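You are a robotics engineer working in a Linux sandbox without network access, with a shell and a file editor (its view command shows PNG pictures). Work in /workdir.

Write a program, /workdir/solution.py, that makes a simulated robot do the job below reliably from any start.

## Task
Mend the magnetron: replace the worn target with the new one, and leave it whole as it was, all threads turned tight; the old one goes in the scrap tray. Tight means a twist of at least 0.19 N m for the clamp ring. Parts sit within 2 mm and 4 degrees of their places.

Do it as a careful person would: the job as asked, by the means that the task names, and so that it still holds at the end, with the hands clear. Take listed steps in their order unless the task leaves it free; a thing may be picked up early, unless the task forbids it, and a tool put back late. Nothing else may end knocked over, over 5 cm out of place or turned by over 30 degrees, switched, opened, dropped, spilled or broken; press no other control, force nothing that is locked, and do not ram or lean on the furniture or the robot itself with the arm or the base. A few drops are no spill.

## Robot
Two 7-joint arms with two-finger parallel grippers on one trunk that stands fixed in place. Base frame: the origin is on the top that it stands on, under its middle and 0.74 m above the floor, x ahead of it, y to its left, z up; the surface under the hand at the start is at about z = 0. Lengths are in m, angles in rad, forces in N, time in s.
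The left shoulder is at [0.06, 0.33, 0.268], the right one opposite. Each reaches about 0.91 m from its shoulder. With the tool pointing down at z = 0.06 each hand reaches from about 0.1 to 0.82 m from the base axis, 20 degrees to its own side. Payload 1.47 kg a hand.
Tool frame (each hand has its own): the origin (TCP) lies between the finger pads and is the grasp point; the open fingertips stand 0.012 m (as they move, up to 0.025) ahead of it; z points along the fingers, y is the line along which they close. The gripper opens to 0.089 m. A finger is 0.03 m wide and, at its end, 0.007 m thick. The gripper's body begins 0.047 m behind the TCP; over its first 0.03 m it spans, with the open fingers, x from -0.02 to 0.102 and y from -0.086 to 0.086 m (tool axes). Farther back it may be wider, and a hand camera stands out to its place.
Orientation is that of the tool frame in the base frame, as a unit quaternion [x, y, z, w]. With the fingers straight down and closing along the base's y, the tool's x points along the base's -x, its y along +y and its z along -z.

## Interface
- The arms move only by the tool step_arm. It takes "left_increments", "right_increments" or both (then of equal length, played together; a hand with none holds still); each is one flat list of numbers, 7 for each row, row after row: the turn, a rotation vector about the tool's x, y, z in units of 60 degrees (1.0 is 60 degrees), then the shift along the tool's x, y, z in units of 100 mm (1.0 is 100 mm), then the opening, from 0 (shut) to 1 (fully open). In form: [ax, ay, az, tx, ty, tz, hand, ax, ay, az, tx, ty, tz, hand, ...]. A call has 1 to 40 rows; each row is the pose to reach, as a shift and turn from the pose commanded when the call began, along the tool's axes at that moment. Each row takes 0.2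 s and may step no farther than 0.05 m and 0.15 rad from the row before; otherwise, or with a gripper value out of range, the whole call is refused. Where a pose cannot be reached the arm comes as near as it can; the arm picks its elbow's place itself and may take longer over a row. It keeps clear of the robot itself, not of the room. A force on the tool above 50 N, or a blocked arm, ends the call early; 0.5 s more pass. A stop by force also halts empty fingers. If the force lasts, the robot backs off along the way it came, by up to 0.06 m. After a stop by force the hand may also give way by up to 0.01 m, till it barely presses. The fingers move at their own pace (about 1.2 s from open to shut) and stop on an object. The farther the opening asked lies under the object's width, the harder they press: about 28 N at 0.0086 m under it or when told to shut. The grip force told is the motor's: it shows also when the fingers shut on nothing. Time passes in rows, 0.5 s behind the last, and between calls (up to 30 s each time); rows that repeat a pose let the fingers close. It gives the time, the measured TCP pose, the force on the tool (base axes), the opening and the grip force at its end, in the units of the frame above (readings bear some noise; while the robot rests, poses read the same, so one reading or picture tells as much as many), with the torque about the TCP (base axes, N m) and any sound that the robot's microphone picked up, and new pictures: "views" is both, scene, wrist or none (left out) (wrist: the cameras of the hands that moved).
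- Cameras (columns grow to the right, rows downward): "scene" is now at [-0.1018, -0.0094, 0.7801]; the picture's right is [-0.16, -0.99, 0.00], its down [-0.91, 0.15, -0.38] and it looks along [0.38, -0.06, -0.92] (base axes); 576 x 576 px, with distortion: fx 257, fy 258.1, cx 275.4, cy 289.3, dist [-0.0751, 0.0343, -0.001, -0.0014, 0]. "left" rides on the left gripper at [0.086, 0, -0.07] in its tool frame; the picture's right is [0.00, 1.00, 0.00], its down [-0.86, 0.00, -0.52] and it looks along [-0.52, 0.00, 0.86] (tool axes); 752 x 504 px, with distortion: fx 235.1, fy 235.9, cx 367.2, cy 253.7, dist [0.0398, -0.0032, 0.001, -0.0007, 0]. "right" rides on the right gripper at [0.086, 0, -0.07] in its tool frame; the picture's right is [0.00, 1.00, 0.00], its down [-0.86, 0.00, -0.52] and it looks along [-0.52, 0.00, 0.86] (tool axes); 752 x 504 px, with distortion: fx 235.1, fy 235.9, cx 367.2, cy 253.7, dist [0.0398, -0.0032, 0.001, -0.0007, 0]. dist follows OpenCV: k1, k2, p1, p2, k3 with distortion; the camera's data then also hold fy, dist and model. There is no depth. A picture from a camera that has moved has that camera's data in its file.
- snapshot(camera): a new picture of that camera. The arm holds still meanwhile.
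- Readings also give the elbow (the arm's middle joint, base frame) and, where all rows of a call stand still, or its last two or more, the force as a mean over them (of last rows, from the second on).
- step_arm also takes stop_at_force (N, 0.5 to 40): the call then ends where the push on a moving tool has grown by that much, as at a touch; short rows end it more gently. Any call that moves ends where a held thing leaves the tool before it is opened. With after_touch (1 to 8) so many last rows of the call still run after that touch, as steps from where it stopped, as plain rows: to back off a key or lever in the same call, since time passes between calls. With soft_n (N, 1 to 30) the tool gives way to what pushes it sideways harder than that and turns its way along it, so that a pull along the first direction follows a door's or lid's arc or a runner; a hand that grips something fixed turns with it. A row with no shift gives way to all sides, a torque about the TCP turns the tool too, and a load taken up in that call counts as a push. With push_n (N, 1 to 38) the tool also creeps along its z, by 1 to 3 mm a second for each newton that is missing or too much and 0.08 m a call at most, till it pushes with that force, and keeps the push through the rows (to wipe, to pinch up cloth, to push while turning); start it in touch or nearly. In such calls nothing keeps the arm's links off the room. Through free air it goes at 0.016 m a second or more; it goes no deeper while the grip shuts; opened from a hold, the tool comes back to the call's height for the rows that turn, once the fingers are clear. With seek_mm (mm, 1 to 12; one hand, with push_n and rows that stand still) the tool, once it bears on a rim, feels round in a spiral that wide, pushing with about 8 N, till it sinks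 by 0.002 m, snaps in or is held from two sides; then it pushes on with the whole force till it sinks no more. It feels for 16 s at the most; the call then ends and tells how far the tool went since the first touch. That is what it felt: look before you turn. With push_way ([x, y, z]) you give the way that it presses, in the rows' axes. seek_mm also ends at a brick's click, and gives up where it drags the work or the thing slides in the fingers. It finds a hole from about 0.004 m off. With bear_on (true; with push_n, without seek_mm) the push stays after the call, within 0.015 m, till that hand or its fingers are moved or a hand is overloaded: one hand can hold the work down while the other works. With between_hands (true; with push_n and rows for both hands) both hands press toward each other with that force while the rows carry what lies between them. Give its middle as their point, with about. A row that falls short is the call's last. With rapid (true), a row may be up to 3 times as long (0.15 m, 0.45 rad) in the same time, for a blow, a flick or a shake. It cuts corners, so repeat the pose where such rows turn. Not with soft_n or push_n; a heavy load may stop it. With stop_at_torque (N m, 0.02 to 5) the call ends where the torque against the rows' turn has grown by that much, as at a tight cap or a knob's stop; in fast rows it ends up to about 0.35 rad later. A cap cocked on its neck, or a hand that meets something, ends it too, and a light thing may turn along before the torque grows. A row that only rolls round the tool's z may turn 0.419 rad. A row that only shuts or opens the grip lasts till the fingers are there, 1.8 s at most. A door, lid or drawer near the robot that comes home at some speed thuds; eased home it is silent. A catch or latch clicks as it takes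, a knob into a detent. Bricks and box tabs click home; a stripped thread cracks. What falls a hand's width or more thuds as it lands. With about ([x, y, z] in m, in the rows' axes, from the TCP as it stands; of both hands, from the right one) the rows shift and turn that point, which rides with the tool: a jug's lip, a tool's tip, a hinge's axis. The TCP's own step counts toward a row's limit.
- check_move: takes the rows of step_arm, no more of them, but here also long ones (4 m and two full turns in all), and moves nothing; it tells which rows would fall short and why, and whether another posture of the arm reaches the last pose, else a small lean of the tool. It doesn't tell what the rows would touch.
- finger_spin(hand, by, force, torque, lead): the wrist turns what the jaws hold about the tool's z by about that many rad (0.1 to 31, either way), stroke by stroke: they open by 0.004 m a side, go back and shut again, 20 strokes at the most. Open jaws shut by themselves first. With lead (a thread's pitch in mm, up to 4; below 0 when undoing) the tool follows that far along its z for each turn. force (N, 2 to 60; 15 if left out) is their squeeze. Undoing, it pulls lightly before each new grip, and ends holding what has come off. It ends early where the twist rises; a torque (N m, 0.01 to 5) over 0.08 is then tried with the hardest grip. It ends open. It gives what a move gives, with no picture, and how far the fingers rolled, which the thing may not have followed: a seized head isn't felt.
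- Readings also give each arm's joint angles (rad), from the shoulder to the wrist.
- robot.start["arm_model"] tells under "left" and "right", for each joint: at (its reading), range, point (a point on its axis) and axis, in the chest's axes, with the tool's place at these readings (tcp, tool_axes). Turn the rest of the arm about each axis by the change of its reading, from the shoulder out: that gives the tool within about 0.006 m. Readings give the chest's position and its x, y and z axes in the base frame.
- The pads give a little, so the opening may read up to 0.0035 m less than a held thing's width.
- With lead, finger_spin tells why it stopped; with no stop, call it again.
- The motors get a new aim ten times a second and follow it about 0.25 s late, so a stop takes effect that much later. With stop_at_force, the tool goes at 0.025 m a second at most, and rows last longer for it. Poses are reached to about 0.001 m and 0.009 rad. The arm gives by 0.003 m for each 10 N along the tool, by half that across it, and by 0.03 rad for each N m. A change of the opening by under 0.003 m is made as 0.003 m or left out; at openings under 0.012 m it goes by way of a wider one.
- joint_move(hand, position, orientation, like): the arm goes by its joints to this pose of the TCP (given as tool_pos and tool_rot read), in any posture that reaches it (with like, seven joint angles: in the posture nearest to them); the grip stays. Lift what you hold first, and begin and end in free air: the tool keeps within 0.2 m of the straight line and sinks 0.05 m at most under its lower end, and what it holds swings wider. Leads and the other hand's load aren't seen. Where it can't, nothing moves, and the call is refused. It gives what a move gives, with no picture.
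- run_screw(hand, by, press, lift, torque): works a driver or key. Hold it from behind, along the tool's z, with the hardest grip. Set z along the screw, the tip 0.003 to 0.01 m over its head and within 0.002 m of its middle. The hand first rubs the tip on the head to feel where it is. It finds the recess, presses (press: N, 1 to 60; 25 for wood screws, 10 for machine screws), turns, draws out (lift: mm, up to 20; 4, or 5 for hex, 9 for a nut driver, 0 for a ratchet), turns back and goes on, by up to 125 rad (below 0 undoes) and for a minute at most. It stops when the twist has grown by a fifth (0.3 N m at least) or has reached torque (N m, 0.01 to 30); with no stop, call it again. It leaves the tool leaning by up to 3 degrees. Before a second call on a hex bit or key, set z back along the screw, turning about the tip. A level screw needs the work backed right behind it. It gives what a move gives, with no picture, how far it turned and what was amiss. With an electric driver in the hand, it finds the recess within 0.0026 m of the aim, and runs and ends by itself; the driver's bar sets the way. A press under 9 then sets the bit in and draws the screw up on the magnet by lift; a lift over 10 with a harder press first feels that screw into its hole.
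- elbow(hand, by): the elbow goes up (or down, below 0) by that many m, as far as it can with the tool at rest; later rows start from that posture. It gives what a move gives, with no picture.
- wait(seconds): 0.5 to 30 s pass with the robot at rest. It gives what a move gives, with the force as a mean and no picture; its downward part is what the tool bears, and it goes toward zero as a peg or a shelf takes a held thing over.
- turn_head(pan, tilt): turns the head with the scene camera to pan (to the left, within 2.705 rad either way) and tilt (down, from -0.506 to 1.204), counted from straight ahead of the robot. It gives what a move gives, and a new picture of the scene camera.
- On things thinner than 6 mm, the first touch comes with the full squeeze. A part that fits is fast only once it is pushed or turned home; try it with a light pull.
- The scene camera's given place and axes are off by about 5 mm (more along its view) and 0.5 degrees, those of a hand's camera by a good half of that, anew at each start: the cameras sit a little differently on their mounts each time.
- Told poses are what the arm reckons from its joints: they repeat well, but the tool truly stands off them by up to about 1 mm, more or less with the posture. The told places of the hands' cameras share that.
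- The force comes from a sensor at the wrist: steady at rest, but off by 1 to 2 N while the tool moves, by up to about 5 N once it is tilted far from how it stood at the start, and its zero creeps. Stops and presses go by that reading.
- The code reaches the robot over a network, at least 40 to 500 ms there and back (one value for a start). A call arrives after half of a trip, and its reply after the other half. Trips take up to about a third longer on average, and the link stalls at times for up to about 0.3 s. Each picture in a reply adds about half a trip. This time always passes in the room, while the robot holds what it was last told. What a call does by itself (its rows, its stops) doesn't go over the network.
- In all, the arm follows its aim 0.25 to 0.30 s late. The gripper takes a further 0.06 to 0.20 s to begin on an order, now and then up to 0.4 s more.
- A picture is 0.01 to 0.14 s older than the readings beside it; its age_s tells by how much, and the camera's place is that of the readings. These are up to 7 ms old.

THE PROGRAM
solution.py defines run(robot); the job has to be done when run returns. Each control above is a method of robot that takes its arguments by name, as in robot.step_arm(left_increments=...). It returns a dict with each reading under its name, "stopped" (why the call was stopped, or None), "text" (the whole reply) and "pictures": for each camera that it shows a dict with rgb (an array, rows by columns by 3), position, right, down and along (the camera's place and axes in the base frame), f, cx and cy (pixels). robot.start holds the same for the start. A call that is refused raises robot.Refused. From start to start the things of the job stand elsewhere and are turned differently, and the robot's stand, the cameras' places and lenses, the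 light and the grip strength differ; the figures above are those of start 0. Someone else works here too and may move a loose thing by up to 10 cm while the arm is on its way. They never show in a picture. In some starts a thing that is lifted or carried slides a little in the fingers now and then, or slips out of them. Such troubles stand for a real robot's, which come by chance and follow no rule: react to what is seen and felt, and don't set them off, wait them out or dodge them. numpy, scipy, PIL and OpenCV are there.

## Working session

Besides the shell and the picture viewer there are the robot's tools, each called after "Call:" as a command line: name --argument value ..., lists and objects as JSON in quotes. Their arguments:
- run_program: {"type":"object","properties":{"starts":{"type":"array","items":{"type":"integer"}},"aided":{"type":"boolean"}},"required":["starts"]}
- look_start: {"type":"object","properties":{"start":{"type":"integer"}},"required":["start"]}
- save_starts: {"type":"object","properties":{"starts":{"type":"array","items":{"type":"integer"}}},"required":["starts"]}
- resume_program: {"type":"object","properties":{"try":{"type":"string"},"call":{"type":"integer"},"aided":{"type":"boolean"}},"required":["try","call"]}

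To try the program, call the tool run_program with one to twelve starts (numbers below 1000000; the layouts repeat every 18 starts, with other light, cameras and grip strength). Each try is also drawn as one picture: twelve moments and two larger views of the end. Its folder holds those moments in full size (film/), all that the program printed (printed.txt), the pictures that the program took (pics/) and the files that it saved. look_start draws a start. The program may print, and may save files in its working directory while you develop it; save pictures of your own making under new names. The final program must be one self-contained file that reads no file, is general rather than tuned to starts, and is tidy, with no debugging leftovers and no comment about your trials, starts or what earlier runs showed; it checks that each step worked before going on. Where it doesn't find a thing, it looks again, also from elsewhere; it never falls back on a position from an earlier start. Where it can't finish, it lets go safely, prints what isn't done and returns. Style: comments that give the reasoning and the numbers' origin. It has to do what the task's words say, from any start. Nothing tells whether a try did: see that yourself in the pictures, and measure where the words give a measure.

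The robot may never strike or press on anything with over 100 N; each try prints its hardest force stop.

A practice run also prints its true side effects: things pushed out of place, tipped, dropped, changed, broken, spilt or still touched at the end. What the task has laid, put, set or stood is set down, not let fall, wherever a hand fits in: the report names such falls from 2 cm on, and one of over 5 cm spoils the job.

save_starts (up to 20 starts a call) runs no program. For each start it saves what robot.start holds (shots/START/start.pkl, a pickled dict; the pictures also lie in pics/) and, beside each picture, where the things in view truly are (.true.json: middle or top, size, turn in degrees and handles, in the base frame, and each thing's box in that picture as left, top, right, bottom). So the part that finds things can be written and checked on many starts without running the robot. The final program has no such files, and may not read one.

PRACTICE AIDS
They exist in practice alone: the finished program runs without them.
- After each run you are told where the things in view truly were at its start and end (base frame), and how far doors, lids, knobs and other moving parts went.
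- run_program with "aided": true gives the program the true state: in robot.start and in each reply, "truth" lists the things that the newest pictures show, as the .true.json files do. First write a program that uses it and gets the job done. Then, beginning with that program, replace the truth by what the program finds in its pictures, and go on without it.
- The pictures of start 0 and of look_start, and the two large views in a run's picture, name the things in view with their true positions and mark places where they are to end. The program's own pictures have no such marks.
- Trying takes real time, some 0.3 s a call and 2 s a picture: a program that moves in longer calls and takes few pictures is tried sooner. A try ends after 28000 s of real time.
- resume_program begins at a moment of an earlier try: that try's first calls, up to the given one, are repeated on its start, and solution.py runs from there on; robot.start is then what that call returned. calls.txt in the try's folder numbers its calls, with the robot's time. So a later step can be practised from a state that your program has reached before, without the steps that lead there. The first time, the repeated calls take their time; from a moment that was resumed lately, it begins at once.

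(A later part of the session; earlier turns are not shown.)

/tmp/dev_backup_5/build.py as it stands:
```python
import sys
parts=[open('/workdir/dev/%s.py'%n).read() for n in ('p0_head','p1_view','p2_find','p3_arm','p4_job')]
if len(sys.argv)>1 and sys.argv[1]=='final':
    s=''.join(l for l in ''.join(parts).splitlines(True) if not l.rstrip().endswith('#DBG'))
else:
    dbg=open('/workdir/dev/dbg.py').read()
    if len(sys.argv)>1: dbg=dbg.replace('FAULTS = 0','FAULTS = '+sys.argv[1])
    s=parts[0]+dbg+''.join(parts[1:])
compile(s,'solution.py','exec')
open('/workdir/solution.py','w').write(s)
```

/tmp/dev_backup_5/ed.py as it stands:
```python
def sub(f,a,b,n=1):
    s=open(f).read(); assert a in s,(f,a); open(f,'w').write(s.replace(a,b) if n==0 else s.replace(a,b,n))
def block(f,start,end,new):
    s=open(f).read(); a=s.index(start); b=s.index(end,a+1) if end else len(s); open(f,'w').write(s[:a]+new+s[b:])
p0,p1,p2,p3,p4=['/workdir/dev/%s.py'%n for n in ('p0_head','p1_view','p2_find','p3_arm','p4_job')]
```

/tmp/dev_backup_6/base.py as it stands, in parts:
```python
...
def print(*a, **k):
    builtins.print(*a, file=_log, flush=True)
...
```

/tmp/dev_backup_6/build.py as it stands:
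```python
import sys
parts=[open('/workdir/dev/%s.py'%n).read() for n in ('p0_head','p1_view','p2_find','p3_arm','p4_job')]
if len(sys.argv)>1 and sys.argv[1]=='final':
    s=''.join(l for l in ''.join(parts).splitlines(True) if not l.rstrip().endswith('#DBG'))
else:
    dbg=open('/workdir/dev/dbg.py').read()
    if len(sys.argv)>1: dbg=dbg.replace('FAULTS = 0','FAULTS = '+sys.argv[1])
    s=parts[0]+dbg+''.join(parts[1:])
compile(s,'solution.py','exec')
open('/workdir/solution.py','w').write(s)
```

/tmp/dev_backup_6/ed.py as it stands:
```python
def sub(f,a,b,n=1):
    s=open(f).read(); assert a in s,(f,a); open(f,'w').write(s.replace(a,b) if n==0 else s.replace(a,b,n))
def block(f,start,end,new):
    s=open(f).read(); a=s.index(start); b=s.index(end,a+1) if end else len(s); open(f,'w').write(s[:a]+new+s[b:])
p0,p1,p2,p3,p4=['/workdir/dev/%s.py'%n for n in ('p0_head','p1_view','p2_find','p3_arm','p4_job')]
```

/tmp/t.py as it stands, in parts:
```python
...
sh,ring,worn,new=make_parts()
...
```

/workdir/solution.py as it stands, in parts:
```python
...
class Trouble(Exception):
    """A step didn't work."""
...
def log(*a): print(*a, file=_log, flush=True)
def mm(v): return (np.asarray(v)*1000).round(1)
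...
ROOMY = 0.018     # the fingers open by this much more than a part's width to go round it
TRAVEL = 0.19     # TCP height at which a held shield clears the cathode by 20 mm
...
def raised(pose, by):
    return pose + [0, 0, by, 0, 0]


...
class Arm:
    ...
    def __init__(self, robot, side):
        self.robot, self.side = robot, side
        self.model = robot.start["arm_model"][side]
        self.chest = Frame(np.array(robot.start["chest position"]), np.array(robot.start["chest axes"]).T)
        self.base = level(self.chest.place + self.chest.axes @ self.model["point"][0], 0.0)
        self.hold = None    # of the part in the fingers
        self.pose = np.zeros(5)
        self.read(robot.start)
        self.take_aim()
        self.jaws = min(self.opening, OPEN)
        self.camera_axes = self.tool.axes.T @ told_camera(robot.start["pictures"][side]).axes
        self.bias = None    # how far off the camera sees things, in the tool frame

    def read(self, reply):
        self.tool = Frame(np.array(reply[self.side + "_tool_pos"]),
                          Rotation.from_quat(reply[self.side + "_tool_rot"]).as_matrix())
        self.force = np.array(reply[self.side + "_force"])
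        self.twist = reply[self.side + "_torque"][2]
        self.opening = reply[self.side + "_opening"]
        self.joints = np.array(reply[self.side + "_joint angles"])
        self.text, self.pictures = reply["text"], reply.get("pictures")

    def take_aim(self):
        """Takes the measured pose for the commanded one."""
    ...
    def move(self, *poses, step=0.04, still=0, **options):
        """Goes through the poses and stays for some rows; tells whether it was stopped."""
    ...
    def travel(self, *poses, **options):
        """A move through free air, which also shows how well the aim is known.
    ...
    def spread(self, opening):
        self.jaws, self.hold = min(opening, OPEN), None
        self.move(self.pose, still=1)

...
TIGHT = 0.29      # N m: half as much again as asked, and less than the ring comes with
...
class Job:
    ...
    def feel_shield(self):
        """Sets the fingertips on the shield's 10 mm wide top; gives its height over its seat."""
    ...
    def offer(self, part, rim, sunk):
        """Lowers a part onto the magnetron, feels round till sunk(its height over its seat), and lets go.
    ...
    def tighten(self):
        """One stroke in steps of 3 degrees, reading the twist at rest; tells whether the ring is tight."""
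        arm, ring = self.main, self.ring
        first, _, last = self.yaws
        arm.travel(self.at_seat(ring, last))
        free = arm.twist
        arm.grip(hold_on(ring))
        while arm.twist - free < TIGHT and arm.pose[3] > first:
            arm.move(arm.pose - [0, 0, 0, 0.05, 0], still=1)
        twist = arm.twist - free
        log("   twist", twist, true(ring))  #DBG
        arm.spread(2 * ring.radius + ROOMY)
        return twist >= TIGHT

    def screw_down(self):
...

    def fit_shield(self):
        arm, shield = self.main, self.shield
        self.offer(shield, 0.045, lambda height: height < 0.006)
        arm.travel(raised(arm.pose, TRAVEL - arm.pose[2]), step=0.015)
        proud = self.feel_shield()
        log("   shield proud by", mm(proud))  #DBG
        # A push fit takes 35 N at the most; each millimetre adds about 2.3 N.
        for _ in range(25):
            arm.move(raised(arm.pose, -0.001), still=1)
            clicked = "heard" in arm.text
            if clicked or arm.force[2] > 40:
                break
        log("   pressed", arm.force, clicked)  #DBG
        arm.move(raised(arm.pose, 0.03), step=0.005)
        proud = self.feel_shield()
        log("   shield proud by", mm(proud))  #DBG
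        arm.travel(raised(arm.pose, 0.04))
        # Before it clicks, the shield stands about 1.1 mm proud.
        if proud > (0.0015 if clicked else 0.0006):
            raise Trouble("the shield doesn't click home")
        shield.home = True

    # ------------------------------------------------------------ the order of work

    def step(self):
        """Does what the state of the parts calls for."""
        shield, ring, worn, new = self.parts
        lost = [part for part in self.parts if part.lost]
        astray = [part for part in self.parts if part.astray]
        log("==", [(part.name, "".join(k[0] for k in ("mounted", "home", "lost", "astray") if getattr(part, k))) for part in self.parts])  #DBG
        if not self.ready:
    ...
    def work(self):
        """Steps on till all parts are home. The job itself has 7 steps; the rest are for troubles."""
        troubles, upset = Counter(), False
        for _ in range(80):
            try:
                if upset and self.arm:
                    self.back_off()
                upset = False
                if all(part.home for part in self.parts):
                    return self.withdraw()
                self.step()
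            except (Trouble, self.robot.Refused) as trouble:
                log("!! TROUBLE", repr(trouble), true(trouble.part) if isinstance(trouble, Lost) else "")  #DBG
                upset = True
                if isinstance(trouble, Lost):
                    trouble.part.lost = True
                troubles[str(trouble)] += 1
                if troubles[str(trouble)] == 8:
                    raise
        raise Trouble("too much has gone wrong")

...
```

```bash
cd /workdir && grep -oh 'heard: [a-z, ]*' runs/02*/log.txt runs/03*/log.txt | cut -c1-14 | sort | uniq -c; grep -h 'proud by' runs/02[0-9]*/log.txt runs/03*/log.txt | awk '{print $4}' | paste - - | awk '{a=a" "$1; b=b" "$2} END{print a; print b}'; f() { sed 's/ e \[[^]]*\]//; s/ E \[[^]]*\]//; s/ tilt \[[^]]*\]//; s/ Tz [^ ]*//' | cut -c1-${1:-230}; }; n=$(grep -n 'falls short' runs/030_start56/log.txt | head -1 | cut -d: -f1); sed -n "$((n-9)),$((n+3))p" runs/030_start56/log.txt | f 330; grep 'would fall short' runs/030_start56/log.txt | sed 's/.*check [0-9]* //' | cut -c1-140 | awk 'NR%6==1'
```

```text
     64 heard: pop
     50 heard: snap
      5 heard: snap st
     21 heard: thud
      4 heard: thud st
 0.8 1.0 0.6 1.1 1.3 1.1 1.1 0.3 1.4 1.5 0.4 1.1 1.3 1.3 1.1 0.8 1.3 1.2 1.2 1.1 1.1 1.2 1.1 2.6 0.9 1.3 1.2 1.3 1.4 0.9 1.5 1.0 1.2 1.0 1.0 2.1 1.2 0.8 0.2 1.2 0.6 0.3 1.6 1.3 0.8 1.4 1.2 1.0 1.4
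 -0.2 -0.1 -0.4 0.1 -0.1 0.1 0.0 -1.0 0.2 0.6 -0.6 0.0 0.2 -0.1 -0.1 0.1 0.0 0.1 0.0 0.2 0.1 0.0 0.0 1.3 0.0 0.1 0.1 -0.2 0.3 0.1 0.3 0.0 0.0 -0.1 -0.2 0.5 0.1 -0.4 -0.8 0.2 -0.3 -0.8 0.5 0.3 0.0 0.1 0.2 0.1 0.1
      check 5 [ 0.225 -0.357  0.036 -0.262  0.   ] left hand would fall short: row 2, 3, 4 (row 2: the arm would meet the other arm; short by 0.057 m and 0.122 rad; no clear posture reaches the last po
      check 5 [ 0.225 -0.357  0.036 -0.262  0.   ] every row is in reach
   plan left cost 0.1 [ 224.9 -357.5   46. ] [-15.   0.   0.] width 0.0374 True
      check 8 [ 0.15  -0.2    0.137  0.524  0.   ] left hand would fall short: row 4, 5, 6, 7, 8 (row 4: the arm would meet the other arm; short by 0.111 m and 0.384 rad; another posture of the arm rea
      check 8 [ 0.15  -0.2    0.137  0.524  0.   ] every row is in reach
      #272 t=565.3 l [ 225.5 -357.6  107.2] yaw -15 F [-0.2 -0.3 -0.3] op 0.056 0.0  J [ 1.35  1.05 -0.03  0.78  0.03  1.31  1.06]
      #273 t=567.2 l [ 224.2 -357.4  105.7] yaw -15 F [-0.8  0.  -0.4] op 0.056 0.1 {'views': 'wrist'} J [ 1.35  1.05 -0.03  0.78  0.03  1.31  1.06]
   sight new target 0.97 [ 218.4 -362.9   20.9] tilt 1 to -86 TRUE@0 [0.219, -0.363, 0.023] yaw -56.0 tilt 0
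      #274 t=568.6 l [ 224.3 -357.4  102.4] yaw -15 F [-0.6 -0.1 -0.2] op 0.056 0.1 {'stop_at_force': 6} J [ 1.35  1.05 -0.03  0.79  0.03  1.3   1.06] left hand out of reach, approached as far as the arm can: row 1 (row 1: the arm would meet the other arm; short by 0.021 m and 0.0 rad)
!! TROUBLE Short('the left arm falls short') 
      #275 t=570.0 l [ 224.4 -357.4  102.6] yaw -15 F [-0.5 -0.2 -0.2] op 0.068 0.0  J [ 1.35  1.05 -0.03  0.79  0.03  1.3   1.06]
      #276 t=571.0 l [ 224.5 -357.8  104.9] yaw -15 F [-0.1  0.1 -0.7] op 0.068 0.0  J [ 1.35  1.06 -0.03  0.78  0.03  1.31  1.06] left hand out of reach, approached as far as the arm can: row 1 (row 1: the arm would meet the other arm; short by 0.009 m and 0.0 rad)
      check 2 [0.36 0.33 0.42 0.   0.  ] every row is in reach
[ 0.225 -0.357  0.036 -0.785  0.   ] left hand would fall short: row 2, 3, 4, 5 (row 2: the arm would meet the other arm; short by 0.061 m a
[ 0.225 -0.357  0.036 -0.262  0.   ] left hand would fall short: row 2, 3, 4 (row 2: the arm would meet the other arm; short by 0.057 m and 
[ 0.22  -0.363  0.036  0.262  0.   ] left hand would fall short: row 2, 3, 4, 5 (row 2: the arm would meet the other arm; short by 0.061 m a
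[ 0.22  -0.363  0.036  0.785  0.   ] left hand would fall short: row 2, 3, 4, 5 (row 2: the arm would meet the other arm; short by 0.061 m a
[ 0.22  -0.363  0.036 -0.785  0.   ] left hand would fall short: row 2, 3, 4, 5 (row 2: the arm would meet the other arm; short by 0.045 m a
[ 0.22  -0.363  0.036 -1.309  0.   ] left hand would fall short: row 2, 3, 4, 5 (row 2: the arm would meet the other arm; short by 0.045 m a
[ 0.22  -0.363  0.036 -1.833  0.   ] left hand would fall short: row 2, 3, 4, 5 (row 2: the arm would meet the other arm; short by 0.046 m a
[ 0.219 -0.36   0.037 -1.309 -0.25 ] left hand would fall short: row 2, 3, 4, 5 (row 2: the arm would meet the other arm; short by 0.026 m a
```

```bash
cd /workdir && cat > /tmp/e.py <<'EOF'
exec(open('/workdir/dev/ed.py').read())
sub(p3,"""        self.pose = np.zeros(5)
        self.read(robot.start)
""","""        self.clicks = 0     # that were heard while this arm moved
        self.pose = np.zeros(5)
        self.read(robot.start)
""")
sub(p3,"""        self.text, self.pictures = reply["text"], reply.get("pictures")
""","""        self.text, self.pictures = reply["text"], reply.get("pictures")
        self.clicks += "heard: snap" in self.text
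""")
block(p4,"    def fit_shield(self):","    # ------------------------------------------------------------ the order",'''    def fit_shield(self):
        arm, shield, clicks = self.main, self.shield, self.main.clicks
        self.offer(shield, 0.045, lambda height: height < 0.006)
        arm.travel(raised(arm.pose, TRAVEL - arm.pose[2]), step=0.015)
        self.feel_shield()
        # A push fit takes 35 N at the most; each millimetre adds about 2 N.
        for _ in range(25):
            if arm.clicks > clicks or arm.force[2] > 40:
                break
            arm.move(raised(arm.pose, -0.001), still=1)
        log("   pressed", arm.force, arm.clicks - clicks)  #DBG
        arm.move(raised(arm.pose, 0.03), step=0.005)
        proud = self.feel_shield()
        log("   shield proud by", mm(proud))  #DBG
        arm.travel(raised(arm.pose, 0.04))
        # Till it clicks, the shield stands 1.2 mm proud. Once clicked, it has the task's 2 mm.
        if proud > (0.002 if arm.clicks > clicks else 0.0006):
            raise Trouble("the shield doesn't click home")
        print("The shield is home, within %.1f mm of its old height." % abs(1000 * proud))
        shield.home = True

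''')
sub(p4,"""        arm.spread(2 * ring.radius + ROOMY)
        return twist >= TIGHT
""","""        print("The clamp ring takes a twist of %.2f N m." % twist)
        arm.spread(2 * ring.radius + ROOMY)
        return twist >= TIGHT
""")
sub(p4,"""                upset = True
""","""                print("Trouble: %s." % trouble)
                upset = True
""")
EOF
python3 /tmp/e.py && python3 dev/build.py final && python3 dev/lint.py && grep -n 'DBG\|log(\|true(\|dump(' solution.py; cp solution.py dev/final_a.py; wc -l solution.py
```

```text
undefined []
unused []
self? []
long []
1595 solution.py
```

Call:
run_program --starts '[1001,1002,1003,1004,1005,1006,1007,1008,1009,1010]'

```text
start 1001: the program ran to its end; ended at 704 s after 374 calls; force stops 0; side effects: none; picture: runs/031_start1001/film.png
truly, at the start (base frame, m): new target middle [0.155, -0.049, 0.023], turned -65.0 degrees; clamp ring middle [0.15, 0.2, 0.121], turned -90.0 degrees; ground shield middle [0.15, 0.2, 0.11], turned -90.0 degrees; worn target middle [0.15, 0.2, 0.123], turned -90.0 degrees; scrap top [0.19, 0.44, 0.004], turned -90.0 degrees; leaflet middle [0.419, 0.253, 0.133], turned -96.0 degrees
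truly, at the end (base frame, m): new target middle [0.15, 0.2, 0.123], turned -139.0 degrees; clamp ring middle [0.15, 0.2, 0.121], turned -98.0 degrees; ground shield middle [0.15, 0.2, 0.11], turned -85.0 degrees; worn target middle [0.198, 0.46, 0.009], turned -32.0 degrees; scrap top [0.19, 0.44, 0.004], turned -90.0 degrees
Trouble: the shield slipped out of the fingers.
The clamp ring takes a twist of 0.29 N m.
The shield is home, within 0.2 mm of its old height.

start 1002: the program ran to its end; ended at 932 s after 453 calls; force stops 0; side effects: none; picture: runs/031_start1002/film.png
truly, at the start (base frame, m): new target middle [0.273, -0.355, 0.023], turned -93.0 degrees; clamp ring middle [0.15, -0.2, 0.121], turned -90.0 degrees; ground shield middle [0.15, -0.2, 0.11], turned -90.0 degrees; worn target middle [0.15, -0.2, 0.123], turned -90.0 degrees; scrap top [0.19, 0.04, 0.004], turned -90.0 degrees; leaflet middle [0.467, -0.257, 0.133], turned -100.0 degrees; target rest middle [0.27, -0.355, 0.009], turned -93.0 degrees; vacuum fitting middle [0.552, 0.244, 0.02], turned -93.0 degrees; scrap tray middle [0.19, 0.04, 0.011], turned -90.0 degrees
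truly, at the end (base frame, m): new target middle [0.15, -0.2, 0.123], turned 2.0 degrees; clamp ring middle [0.15, -0.2, 0.121], turned -134.0 degrees; ground shield middle [0.15, -0.2, 0.11], turned -91.0 degrees; worn target middle [0.198, 0.04, 0.009], turned -45.0 degrees; scrap top [0.19, 0.04, 0.004], turned -90.0 degrees; swab tub middle [0.548, 0.338, 0.069], turned -93.0 degrees
Trouble: the left arm falls short.
Trouble: the left arm falls short.
Trouble: the left arm falls short.
Trouble: the left arm falls short.
Trouble: the new target is out of reach.
The clamp ring takes a twist of 0.31 N m.
The shield is home, within 0.1 mm of its old height.

start 1003: the program ran to its end; ended at 943 s after 493 calls; force stops 0; side effects: none; picture: runs/031_start1003/film.png
truly, at the start (base frame, m): new target middle [0.16, 0.031, 0.023], turned -62.0 degrees; clamp ring middle [0.15, 0.2, 0.121], turned -90.0 degrees; ground shield middle [0.15, 0.2, 0.11], turned -90.0 degrees; worn target middle [0.15, 0.2, 0.123], turned -90.0 degrees; scrap top [0.19, 0.44, 0.004], turned -90.0 degrees; leaflet middle [0.463, 0.3, 0.133], turned -95.0 degrees; scrap tray middle [0.19, 0.44, 0.011], turned -90.0 degrees; target rest middle [0.158, 0.03, 0.009], turned -62.0 degrees; vacuum fitting middle [0.552, 0.644, 0.02], turned -93.0 degrees
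truly, at the end (base frame, m): new target middle [0.15, 0.2, 0.123], turned -133.0 degrees; clamp ring middle [0.15, 0.2, 0.121], turned -125.0 degrees; ground shield middle [0.15, 0.2, 0.11], turned 2.0 degrees; worn target middle [0.194, 0.474, 0.009], turned -30.0 degrees; scrap top [0.189, 0.447, 0.004], turned -90.0 degrees
Trouble: the shield slipped out of the fingers.
Trouble: the shield slipped out of the fingers.
Trouble: the shield has been moved.
Trouble: the shield slipped out of the fingers.
The clamp ring takes a twist of 0.30 N m.
The shield is home, within 0.1 mm of its old height.

start 1004: the program ran to its end; ended at 1000 s after 509 calls; force stops 0; side effects: none; picture: runs/031_start1004/film.png
truly, at the start (base frame, m): new target middle [0.158, -0.039, 0.023], turned -62.0 degrees; clamp ring middle [0.15, 0.2, 0.121], turned -90.0 degrees; ground shield middle [0.15, 0.2, 0.11], turned -90.0 degrees; worn target middle [0.15, 0.2, 0.123], turned -90.0 degrees; leaflet middle [0.466, 0.252, 0.133], turned -100.0 degrees; vacuum fitting middle [0.552, 0.644, 0.02], turned -93.0 degrees; swab tub middle [0.548, 0.738, 0.069], turned -93.0 degrees; scrap tray middle [0.19, 0.44, 0.011], turned -90.0 degrees; target rest middle [0.155, -0.041, 0.009], turned -62.0 degrees
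truly, at the end (base frame, m): new target middle [0.15, 0.2, 0.123], turned 156.0 degrees; clamp ring middle [0.15, 0.2, 0.121], turned -31.0 degrees; ground shield middle [0.15, 0.2, 0.11], turned -91.0 degrees; worn target middle [0.198, 0.466, 0.009], turned -32.0 degrees; scrap top [0.189, 0.442, 0.004], turned -90.0 degrees
Trouble: the clamp ring slipped out of the fingers.
Trouble: the clamp ring slipped out of the fingers.
Trouble: the right arm falls short.
The clamp ring takes a twist of 0.29 N m.
The shield is home, within 0.2 mm of its old height.

start 1005: the program ran to its end; ended at 1030 s after 572 calls; force stops 0; side effects: none; picture: runs/031_start1005/film.png
truly, at the start (base frame, m): new target middle [0.227, 0.002, 0.023], turned -95.0 degrees; clamp ring middle [0.15, 0.2, 0.121], turned -90.0 degrees; ground shield middle [0.15, 0.2, 0.11], turned -90.0 degrees; worn target middle [0.15, 0.2, 0.123], turned -90.0 degrees; scrap top [0.19, 0.44, 0.004], turned -90.0 degrees; leaflet middle [0.418, 0.315, 0.133], turned -106.0 degrees; scrap tray middle [0.19, 0.44, 0.011], turned -90.0 degrees; vacuum fitting middle [0.552, 0.644, 0.02], turned -93.0 degrees; swab tub middle [0.548, 0.738, 0.069], turned -93.0 degrees; target rest middle [0.224, 0.002, 0.009], turned -95.0 degrees
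truly, at the end (base frame, m): new target middle [0.15, 0.2, 0.123], turned -169.0 degrees; clamp ring middle [0.15, 0.2, 0.121], turned -161.0 degrees; ground shield middle [0.15, 0.2, 0.11], turned -89.0 degrees; worn target middle [0.199, 0.454, 0.009], turned 10.0 degrees; scrap top [0.19, 0.44, 0.004], turned -90.0 degrees
Trouble: the worn target slipped out of the fingers.
Trouble: the worn target slipped out of the fingers.
Trouble: the worn target is not where it was.
Trouble: the clamp ring is not where it was.
The clamp ring takes a twist of 0.29 N m.
The shield is home, within 0.0 mm of its old height.

start 1006: the program ran to its end; ended at 670 s after 326 calls; force stops 0; side effects: none; picture: runs/031_start1006/film.png
truly, at the start (base frame, m): new target middle [0.242, -0.345, 0.023], turned -112.0 degrees; clamp ring middle [0.15, -0.1, 0.121], turned -90.0 degrees; ground shield middle [0.15, -0.1, 0.11], turned -90.0 degrees; worn target middle [0.15, -0.1, 0.123], turned -90.0 degrees; scrap top [0.19, 0.14, 0.004], turned -90.0 degrees; leaflet middle [0.487, -0.231, 0.133], turned -93.0 degrees; scrap tray middle [0.19, 0.14, 0.011], turned -90.0 degrees
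truly, at the end (base frame, m): new target middle [0.15, -0.1, 0.123], turned -36.0 degrees; clamp ring middle [0.15, -0.1, 0.121], turned -135.0 degrees; ground shield middle [0.15, -0.1, 0.11], turned -91.0 degrees; worn target middle [0.187, 0.14, 0.009], turned -45.0 degrees; scrap top [0.19, 0.14, 0.004], turned -90.0 degrees; swab tub middle [0.548, 0.438, 0.069], turned -93.0 degrees
The clamp ring takes a twist of 0.31 N m.
The shield is home, within 0.0 mm of its old height.

start 1007: the program ran to its end; ended at 845 s after 418 calls; force stops 0; side effects: none; picture: runs/031_start1007/film.png
truly, at the start (base frame, m): new target middle [0.138, -0.027, 0.023], turned -127.0 degrees; clamp ring middle [0.15, 0.2, 0.121], turned -90.0 degrees; ground shield middle [0.15, 0.2, 0.11], turned -90.0 degrees; worn target middle [0.15, 0.2, 0.123], turned -90.0 degrees; scrap top [0.19, 0.44, 0.004], turned -90.0 degrees; leaflet middle [0.447, 0.226, 0.133], turned -81.0 degrees; scrap tray middle [0.19, 0.44, 0.011], turned -90.0 degrees; target rest middle [0.136, -0.025, 0.009], turned -127.0 degrees; vacuum fitting middle [0.552, 0.644, 0.02], turned -93.0 degrees; swab tub middle [0.548, 0.738, 0.069], turned -93.0 degrees
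truly, at the end (base frame, m): new target middle [0.15, 0.2, 0.123], turned 158.0 degrees; clamp ring middle [0.15, 0.2, 0.121], turned -130.0 degrees; ground shield middle [0.15, 0.2, 0.11], turned -64.0 degrees; worn target middle [0.202, 0.46, 0.009], turned -30.0 degrees; scrap top [0.19, 0.44, 0.004], turned -90.0 degrees
The clamp ring takes a twist of 0.34 N m.
Trouble: the shield slipped out of the fingers.
Trouble: the shield has been moved.
The shield is home, within 0.0 mm of its old height.

start 1008: the program ran to its end; ended at 694 s after 335 calls; force stops 0; side effects: none; picture: runs/031_start1008/film.png
truly, at the start (base frame, m): new target middle [0.273, -0.216, 0.023], turned -113.0 degrees; clamp ring middle [0.15, -0.1, 0.121], turned -90.0 degrees; ground shield middle [0.15, -0.1, 0.11], turned -90.0 degrees; worn target middle [0.15, -0.1, 0.123], turned -90.0 degrees; scrap top [0.19, 0.14, 0.004], turned -90.0 degrees; leaflet middle [0.487, -0.003, 0.133], turned -85.0 degrees; scrap tray middle [0.19, 0.14, 0.011], turned -90.0 degrees; target rest middle [0.27, -0.215, 0.009], turned -113.0 degrees; vacuum fitting middle [0.552, 0.344, 0.02], turned -93.0 degrees
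truly, at the end (base frame, m): new target middle [0.15, -0.1, 0.123], turned -34.0 degrees; clamp ring middle [0.15, -0.1, 0.121], turned -134.0 degrees; ground shield middle [0.15, -0.1, 0.11], turned -94.0 degrees; worn target middle [0.19, 0.148, 0.009], turned -45.0 degrees; scrap top [0.19, 0.14, 0.004], turned -90.0 degrees; swab tub middle [0.548, 0.438, 0.069], turned -93.0 degrees
The clamp ring takes a twist of 0.30 N m.
The shield is home, within 0.1 mm of its old height.

start 1009: the program ran to its end; ended at 763 s after 374 calls; force stops 0; side effects: none; picture: runs/031_start1009/film.png
truly, at the start (base frame, m): new target middle [0.126, 0.045, 0.023], turned -64.0 degrees; clamp ring middle [0.15, 0.2, 0.121], turned -90.0 degrees; ground shield middle [0.15, 0.2, 0.11], turned -90.0 degrees; worn target middle [0.15, 0.2, 0.123], turned -90.0 degrees; scrap top [0.19, 0.44, 0.004], turned -90.0 degrees; leaflet middle [0.435, 0.263, 0.133], turned -77.0 degrees; scrap tray middle [0.19, 0.44, 0.011], turned -90.0 degrees; swab tub middle [0.548, 0.738, 0.069], turned -93.0 degrees; vacuum fitting middle [0.552, 0.644, 0.02], turned -93.0 degrees
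truly, at the end (base frame, m): new target middle [0.15, 0.2, 0.123], turned -138.0 degrees; clamp ring middle [0.15, 0.2, 0.121], turned -121.0 degrees; ground shield middle [0.15, 0.2, 0.11], turned -88.0 degrees; worn target middle [0.198, 0.466, 0.009], turned -31.0 degrees; scrap top [0.19, 0.442, 0.004], turned -90.0 degrees
Trouble: the shield slipped out of the fingers.
The clamp ring takes a twist of 0.35 N m.
The shield is home, within 0.0 mm of its old height.

start 1010: the program ran to its end; ended at 702 s after 391 calls; force stops 0; side effects: none; picture: runs/031_start1010/film.png
truly, at the start (base frame, m): new target middle [0.219, -0.363, 0.023], turned -56.0 degrees; clamp ring middle [0.15, -0.2, 0.121], turned -90.0 degrees; ground shield middle [0.15, -0.2, 0.11], turned -90.0 degrees; worn target middle [0.15, -0.2, 0.123], turned -90.0 degrees; scrap top [0.19, 0.04, 0.004], turned -90.0 degrees; leaflet middle [0.476, -0.313, 0.133], turned -98.0 degrees; scrap tray middle [0.19, 0.04, 0.011], turned -90.0 degrees
truly, at the end (base frame, m): new target middle [0.15, -0.2, 0.123], turned -101.0 degrees; clamp ring middle [0.15, -0.2, 0.121], turned -121.0 degrees; ground shield middle [0.15, -0.2, 0.11], turned -90.0 degrees; worn target middle [0.186, 0.036, 0.009], turned -45.0 degrees; scrap top [0.19, 0.04, 0.004], turned -90.0 degrees; swab tub middle [0.548, 0.338, 0.069], turned -93.0 degrees
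Trouble: the new target is out of reach.
The clamp ring takes a twist of 0.30 N m.
The shield is home, within 0.2 mm of its old height.
```

```bash
cd /workdir; ls; ls runs | tail -20; ls runs/031*; cmp solution.py dev/final_a.py && echo same; wc -l solution.py
```

```text
dev
pics
runs
shots
solution.py
start0
029_start45
029_start47
029_start48
029_start62
030_start43
030_start49
030_start54
030_start56
030_start62
030_start64
031_start1001
031_start1002
031_start1003
031_start1004
031_start1005
031_start1006
031_start1007
031_start1008
031_start1009
031_start1010
runs/031_start1001:
calls.txt
film
film.png
pics
printed.txt
solution.py

runs/031_start1002:
calls.txt
film
film.png
pics
printed.txt
solution.py

runs/031_start1003:
calls.txt
film
film.png
pics
printed.txt
solution.py

runs/031_start1004:
calls.txt
film
film.png
pics
printed.txt
solution.py

runs/031_start1005:
calls.txt
film
film.png
pics
printed.txt
solution.py

runs/031_start1006:
calls.txt
film
film.png
pics
printed.txt
solution.py

runs/031_start1007:
calls.txt
film
film.png
pics
printed.txt
solution.py

runs/031_start1008:
calls.txt
film
film.png
pics
printed.txt
solution.py

runs/031_start1009:
calls.txt
film
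film.png
pics
printed.txt
solution.py

runs/031_start1010:
calls.txt
film
film.png
pics
printed.txt
solution.py
same
1595 solution.py
```

View /workdir/runs/031_start1002/film.png

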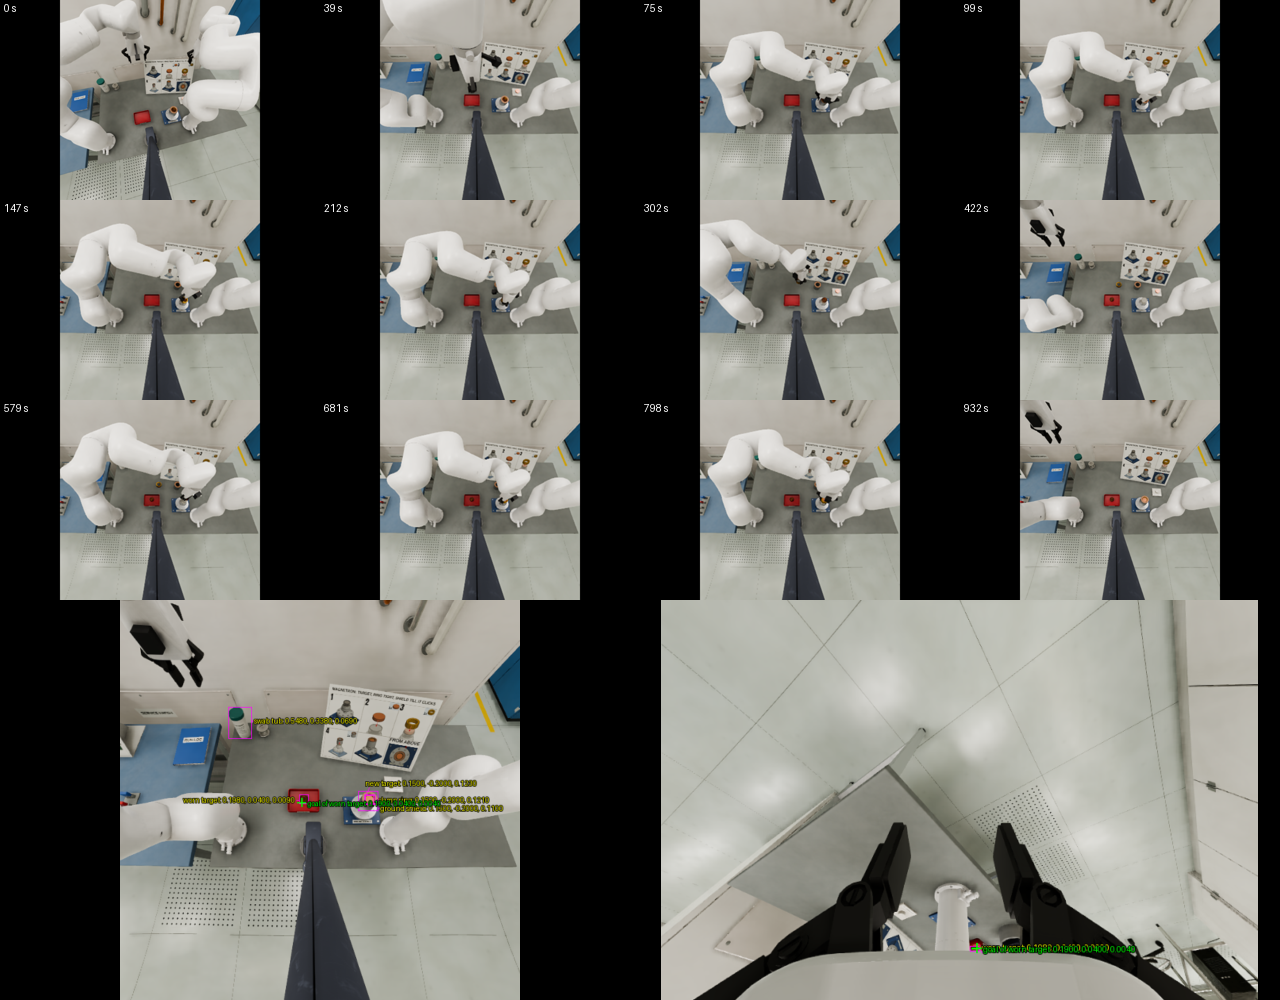

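```bash
cd /workdir; for d in runs/031*; do echo == $d; cat $d/printed.txt; done
```

```text
== runs/031_start1001
Trouble: the shield slipped out of the fingers.
The clamp ring takes a twist of 0.29 N m.
The shield is home, within 0.2 mm of its old height.
== runs/031_start1002
Trouble: the left arm falls short.
Trouble: the left arm falls short.
Trouble: the left arm falls short.
Trouble: the left arm falls short.
Trouble: the new target is out of reach.
The clamp ring takes a twist of 0.31 N m.
The shield is home, within 0.1 mm of its old height.
== runs/031_start1003
Trouble: the shield slipped out of the fingers.
Trouble: the shield slipped out of the fingers.
Trouble: the shield has been moved.
Trouble: the shield slipped out of the fingers.
The clamp ring takes a twist of 0.30 N m.
The shield is home, within 0.1 mm of its old height.
== runs/031_start1004
Trouble: the clamp ring slipped out of the fingers.
Trouble: the clamp ring slipped out of the fingers.
Trouble: the right arm falls short.
The clamp ring takes a twist of 0.29 N m.
The shield is home, within 0.2 mm of its old height.
== runs/031_start1005
Trouble: the worn target slipped out of the fingers.
Trouble: the worn target slipped out of the fingers.
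Trouble: the worn target is not where it was.
Trouble: the clamp ring is not where it was.
The clamp ring takes a twist of 0.29 N m.
The shield is home, within 0.0 mm of its old height.
== runs/031_start1006
The clamp ring takes a twist of 0.31 N m.
The shield is home, within 0.0 mm of its old height.
== runs/031_start1007
The clamp ring takes a twist of 0.34 N m.
Trouble: the shield slipped out of the fingers.
Trouble: the shield has been moved.
The shield is home, within 0.0 mm of its old height.
== runs/031_start1008
The clamp ring takes a twist of 0.30 N m.
The shield is home, within 0.1 mm of its old height.
== runs/031_start1009
Trouble: the shield slipped out of the fingers.
The clamp ring takes a twist of 0.35 N m.
The shield is home, within 0.0 mm of its old height.
== runs/031_start1010
Trouble: the new target is out of reach.
The clamp ring takes a twist of 0.30 N m.
The shield is home, within 0.2 mm of its old height.
```

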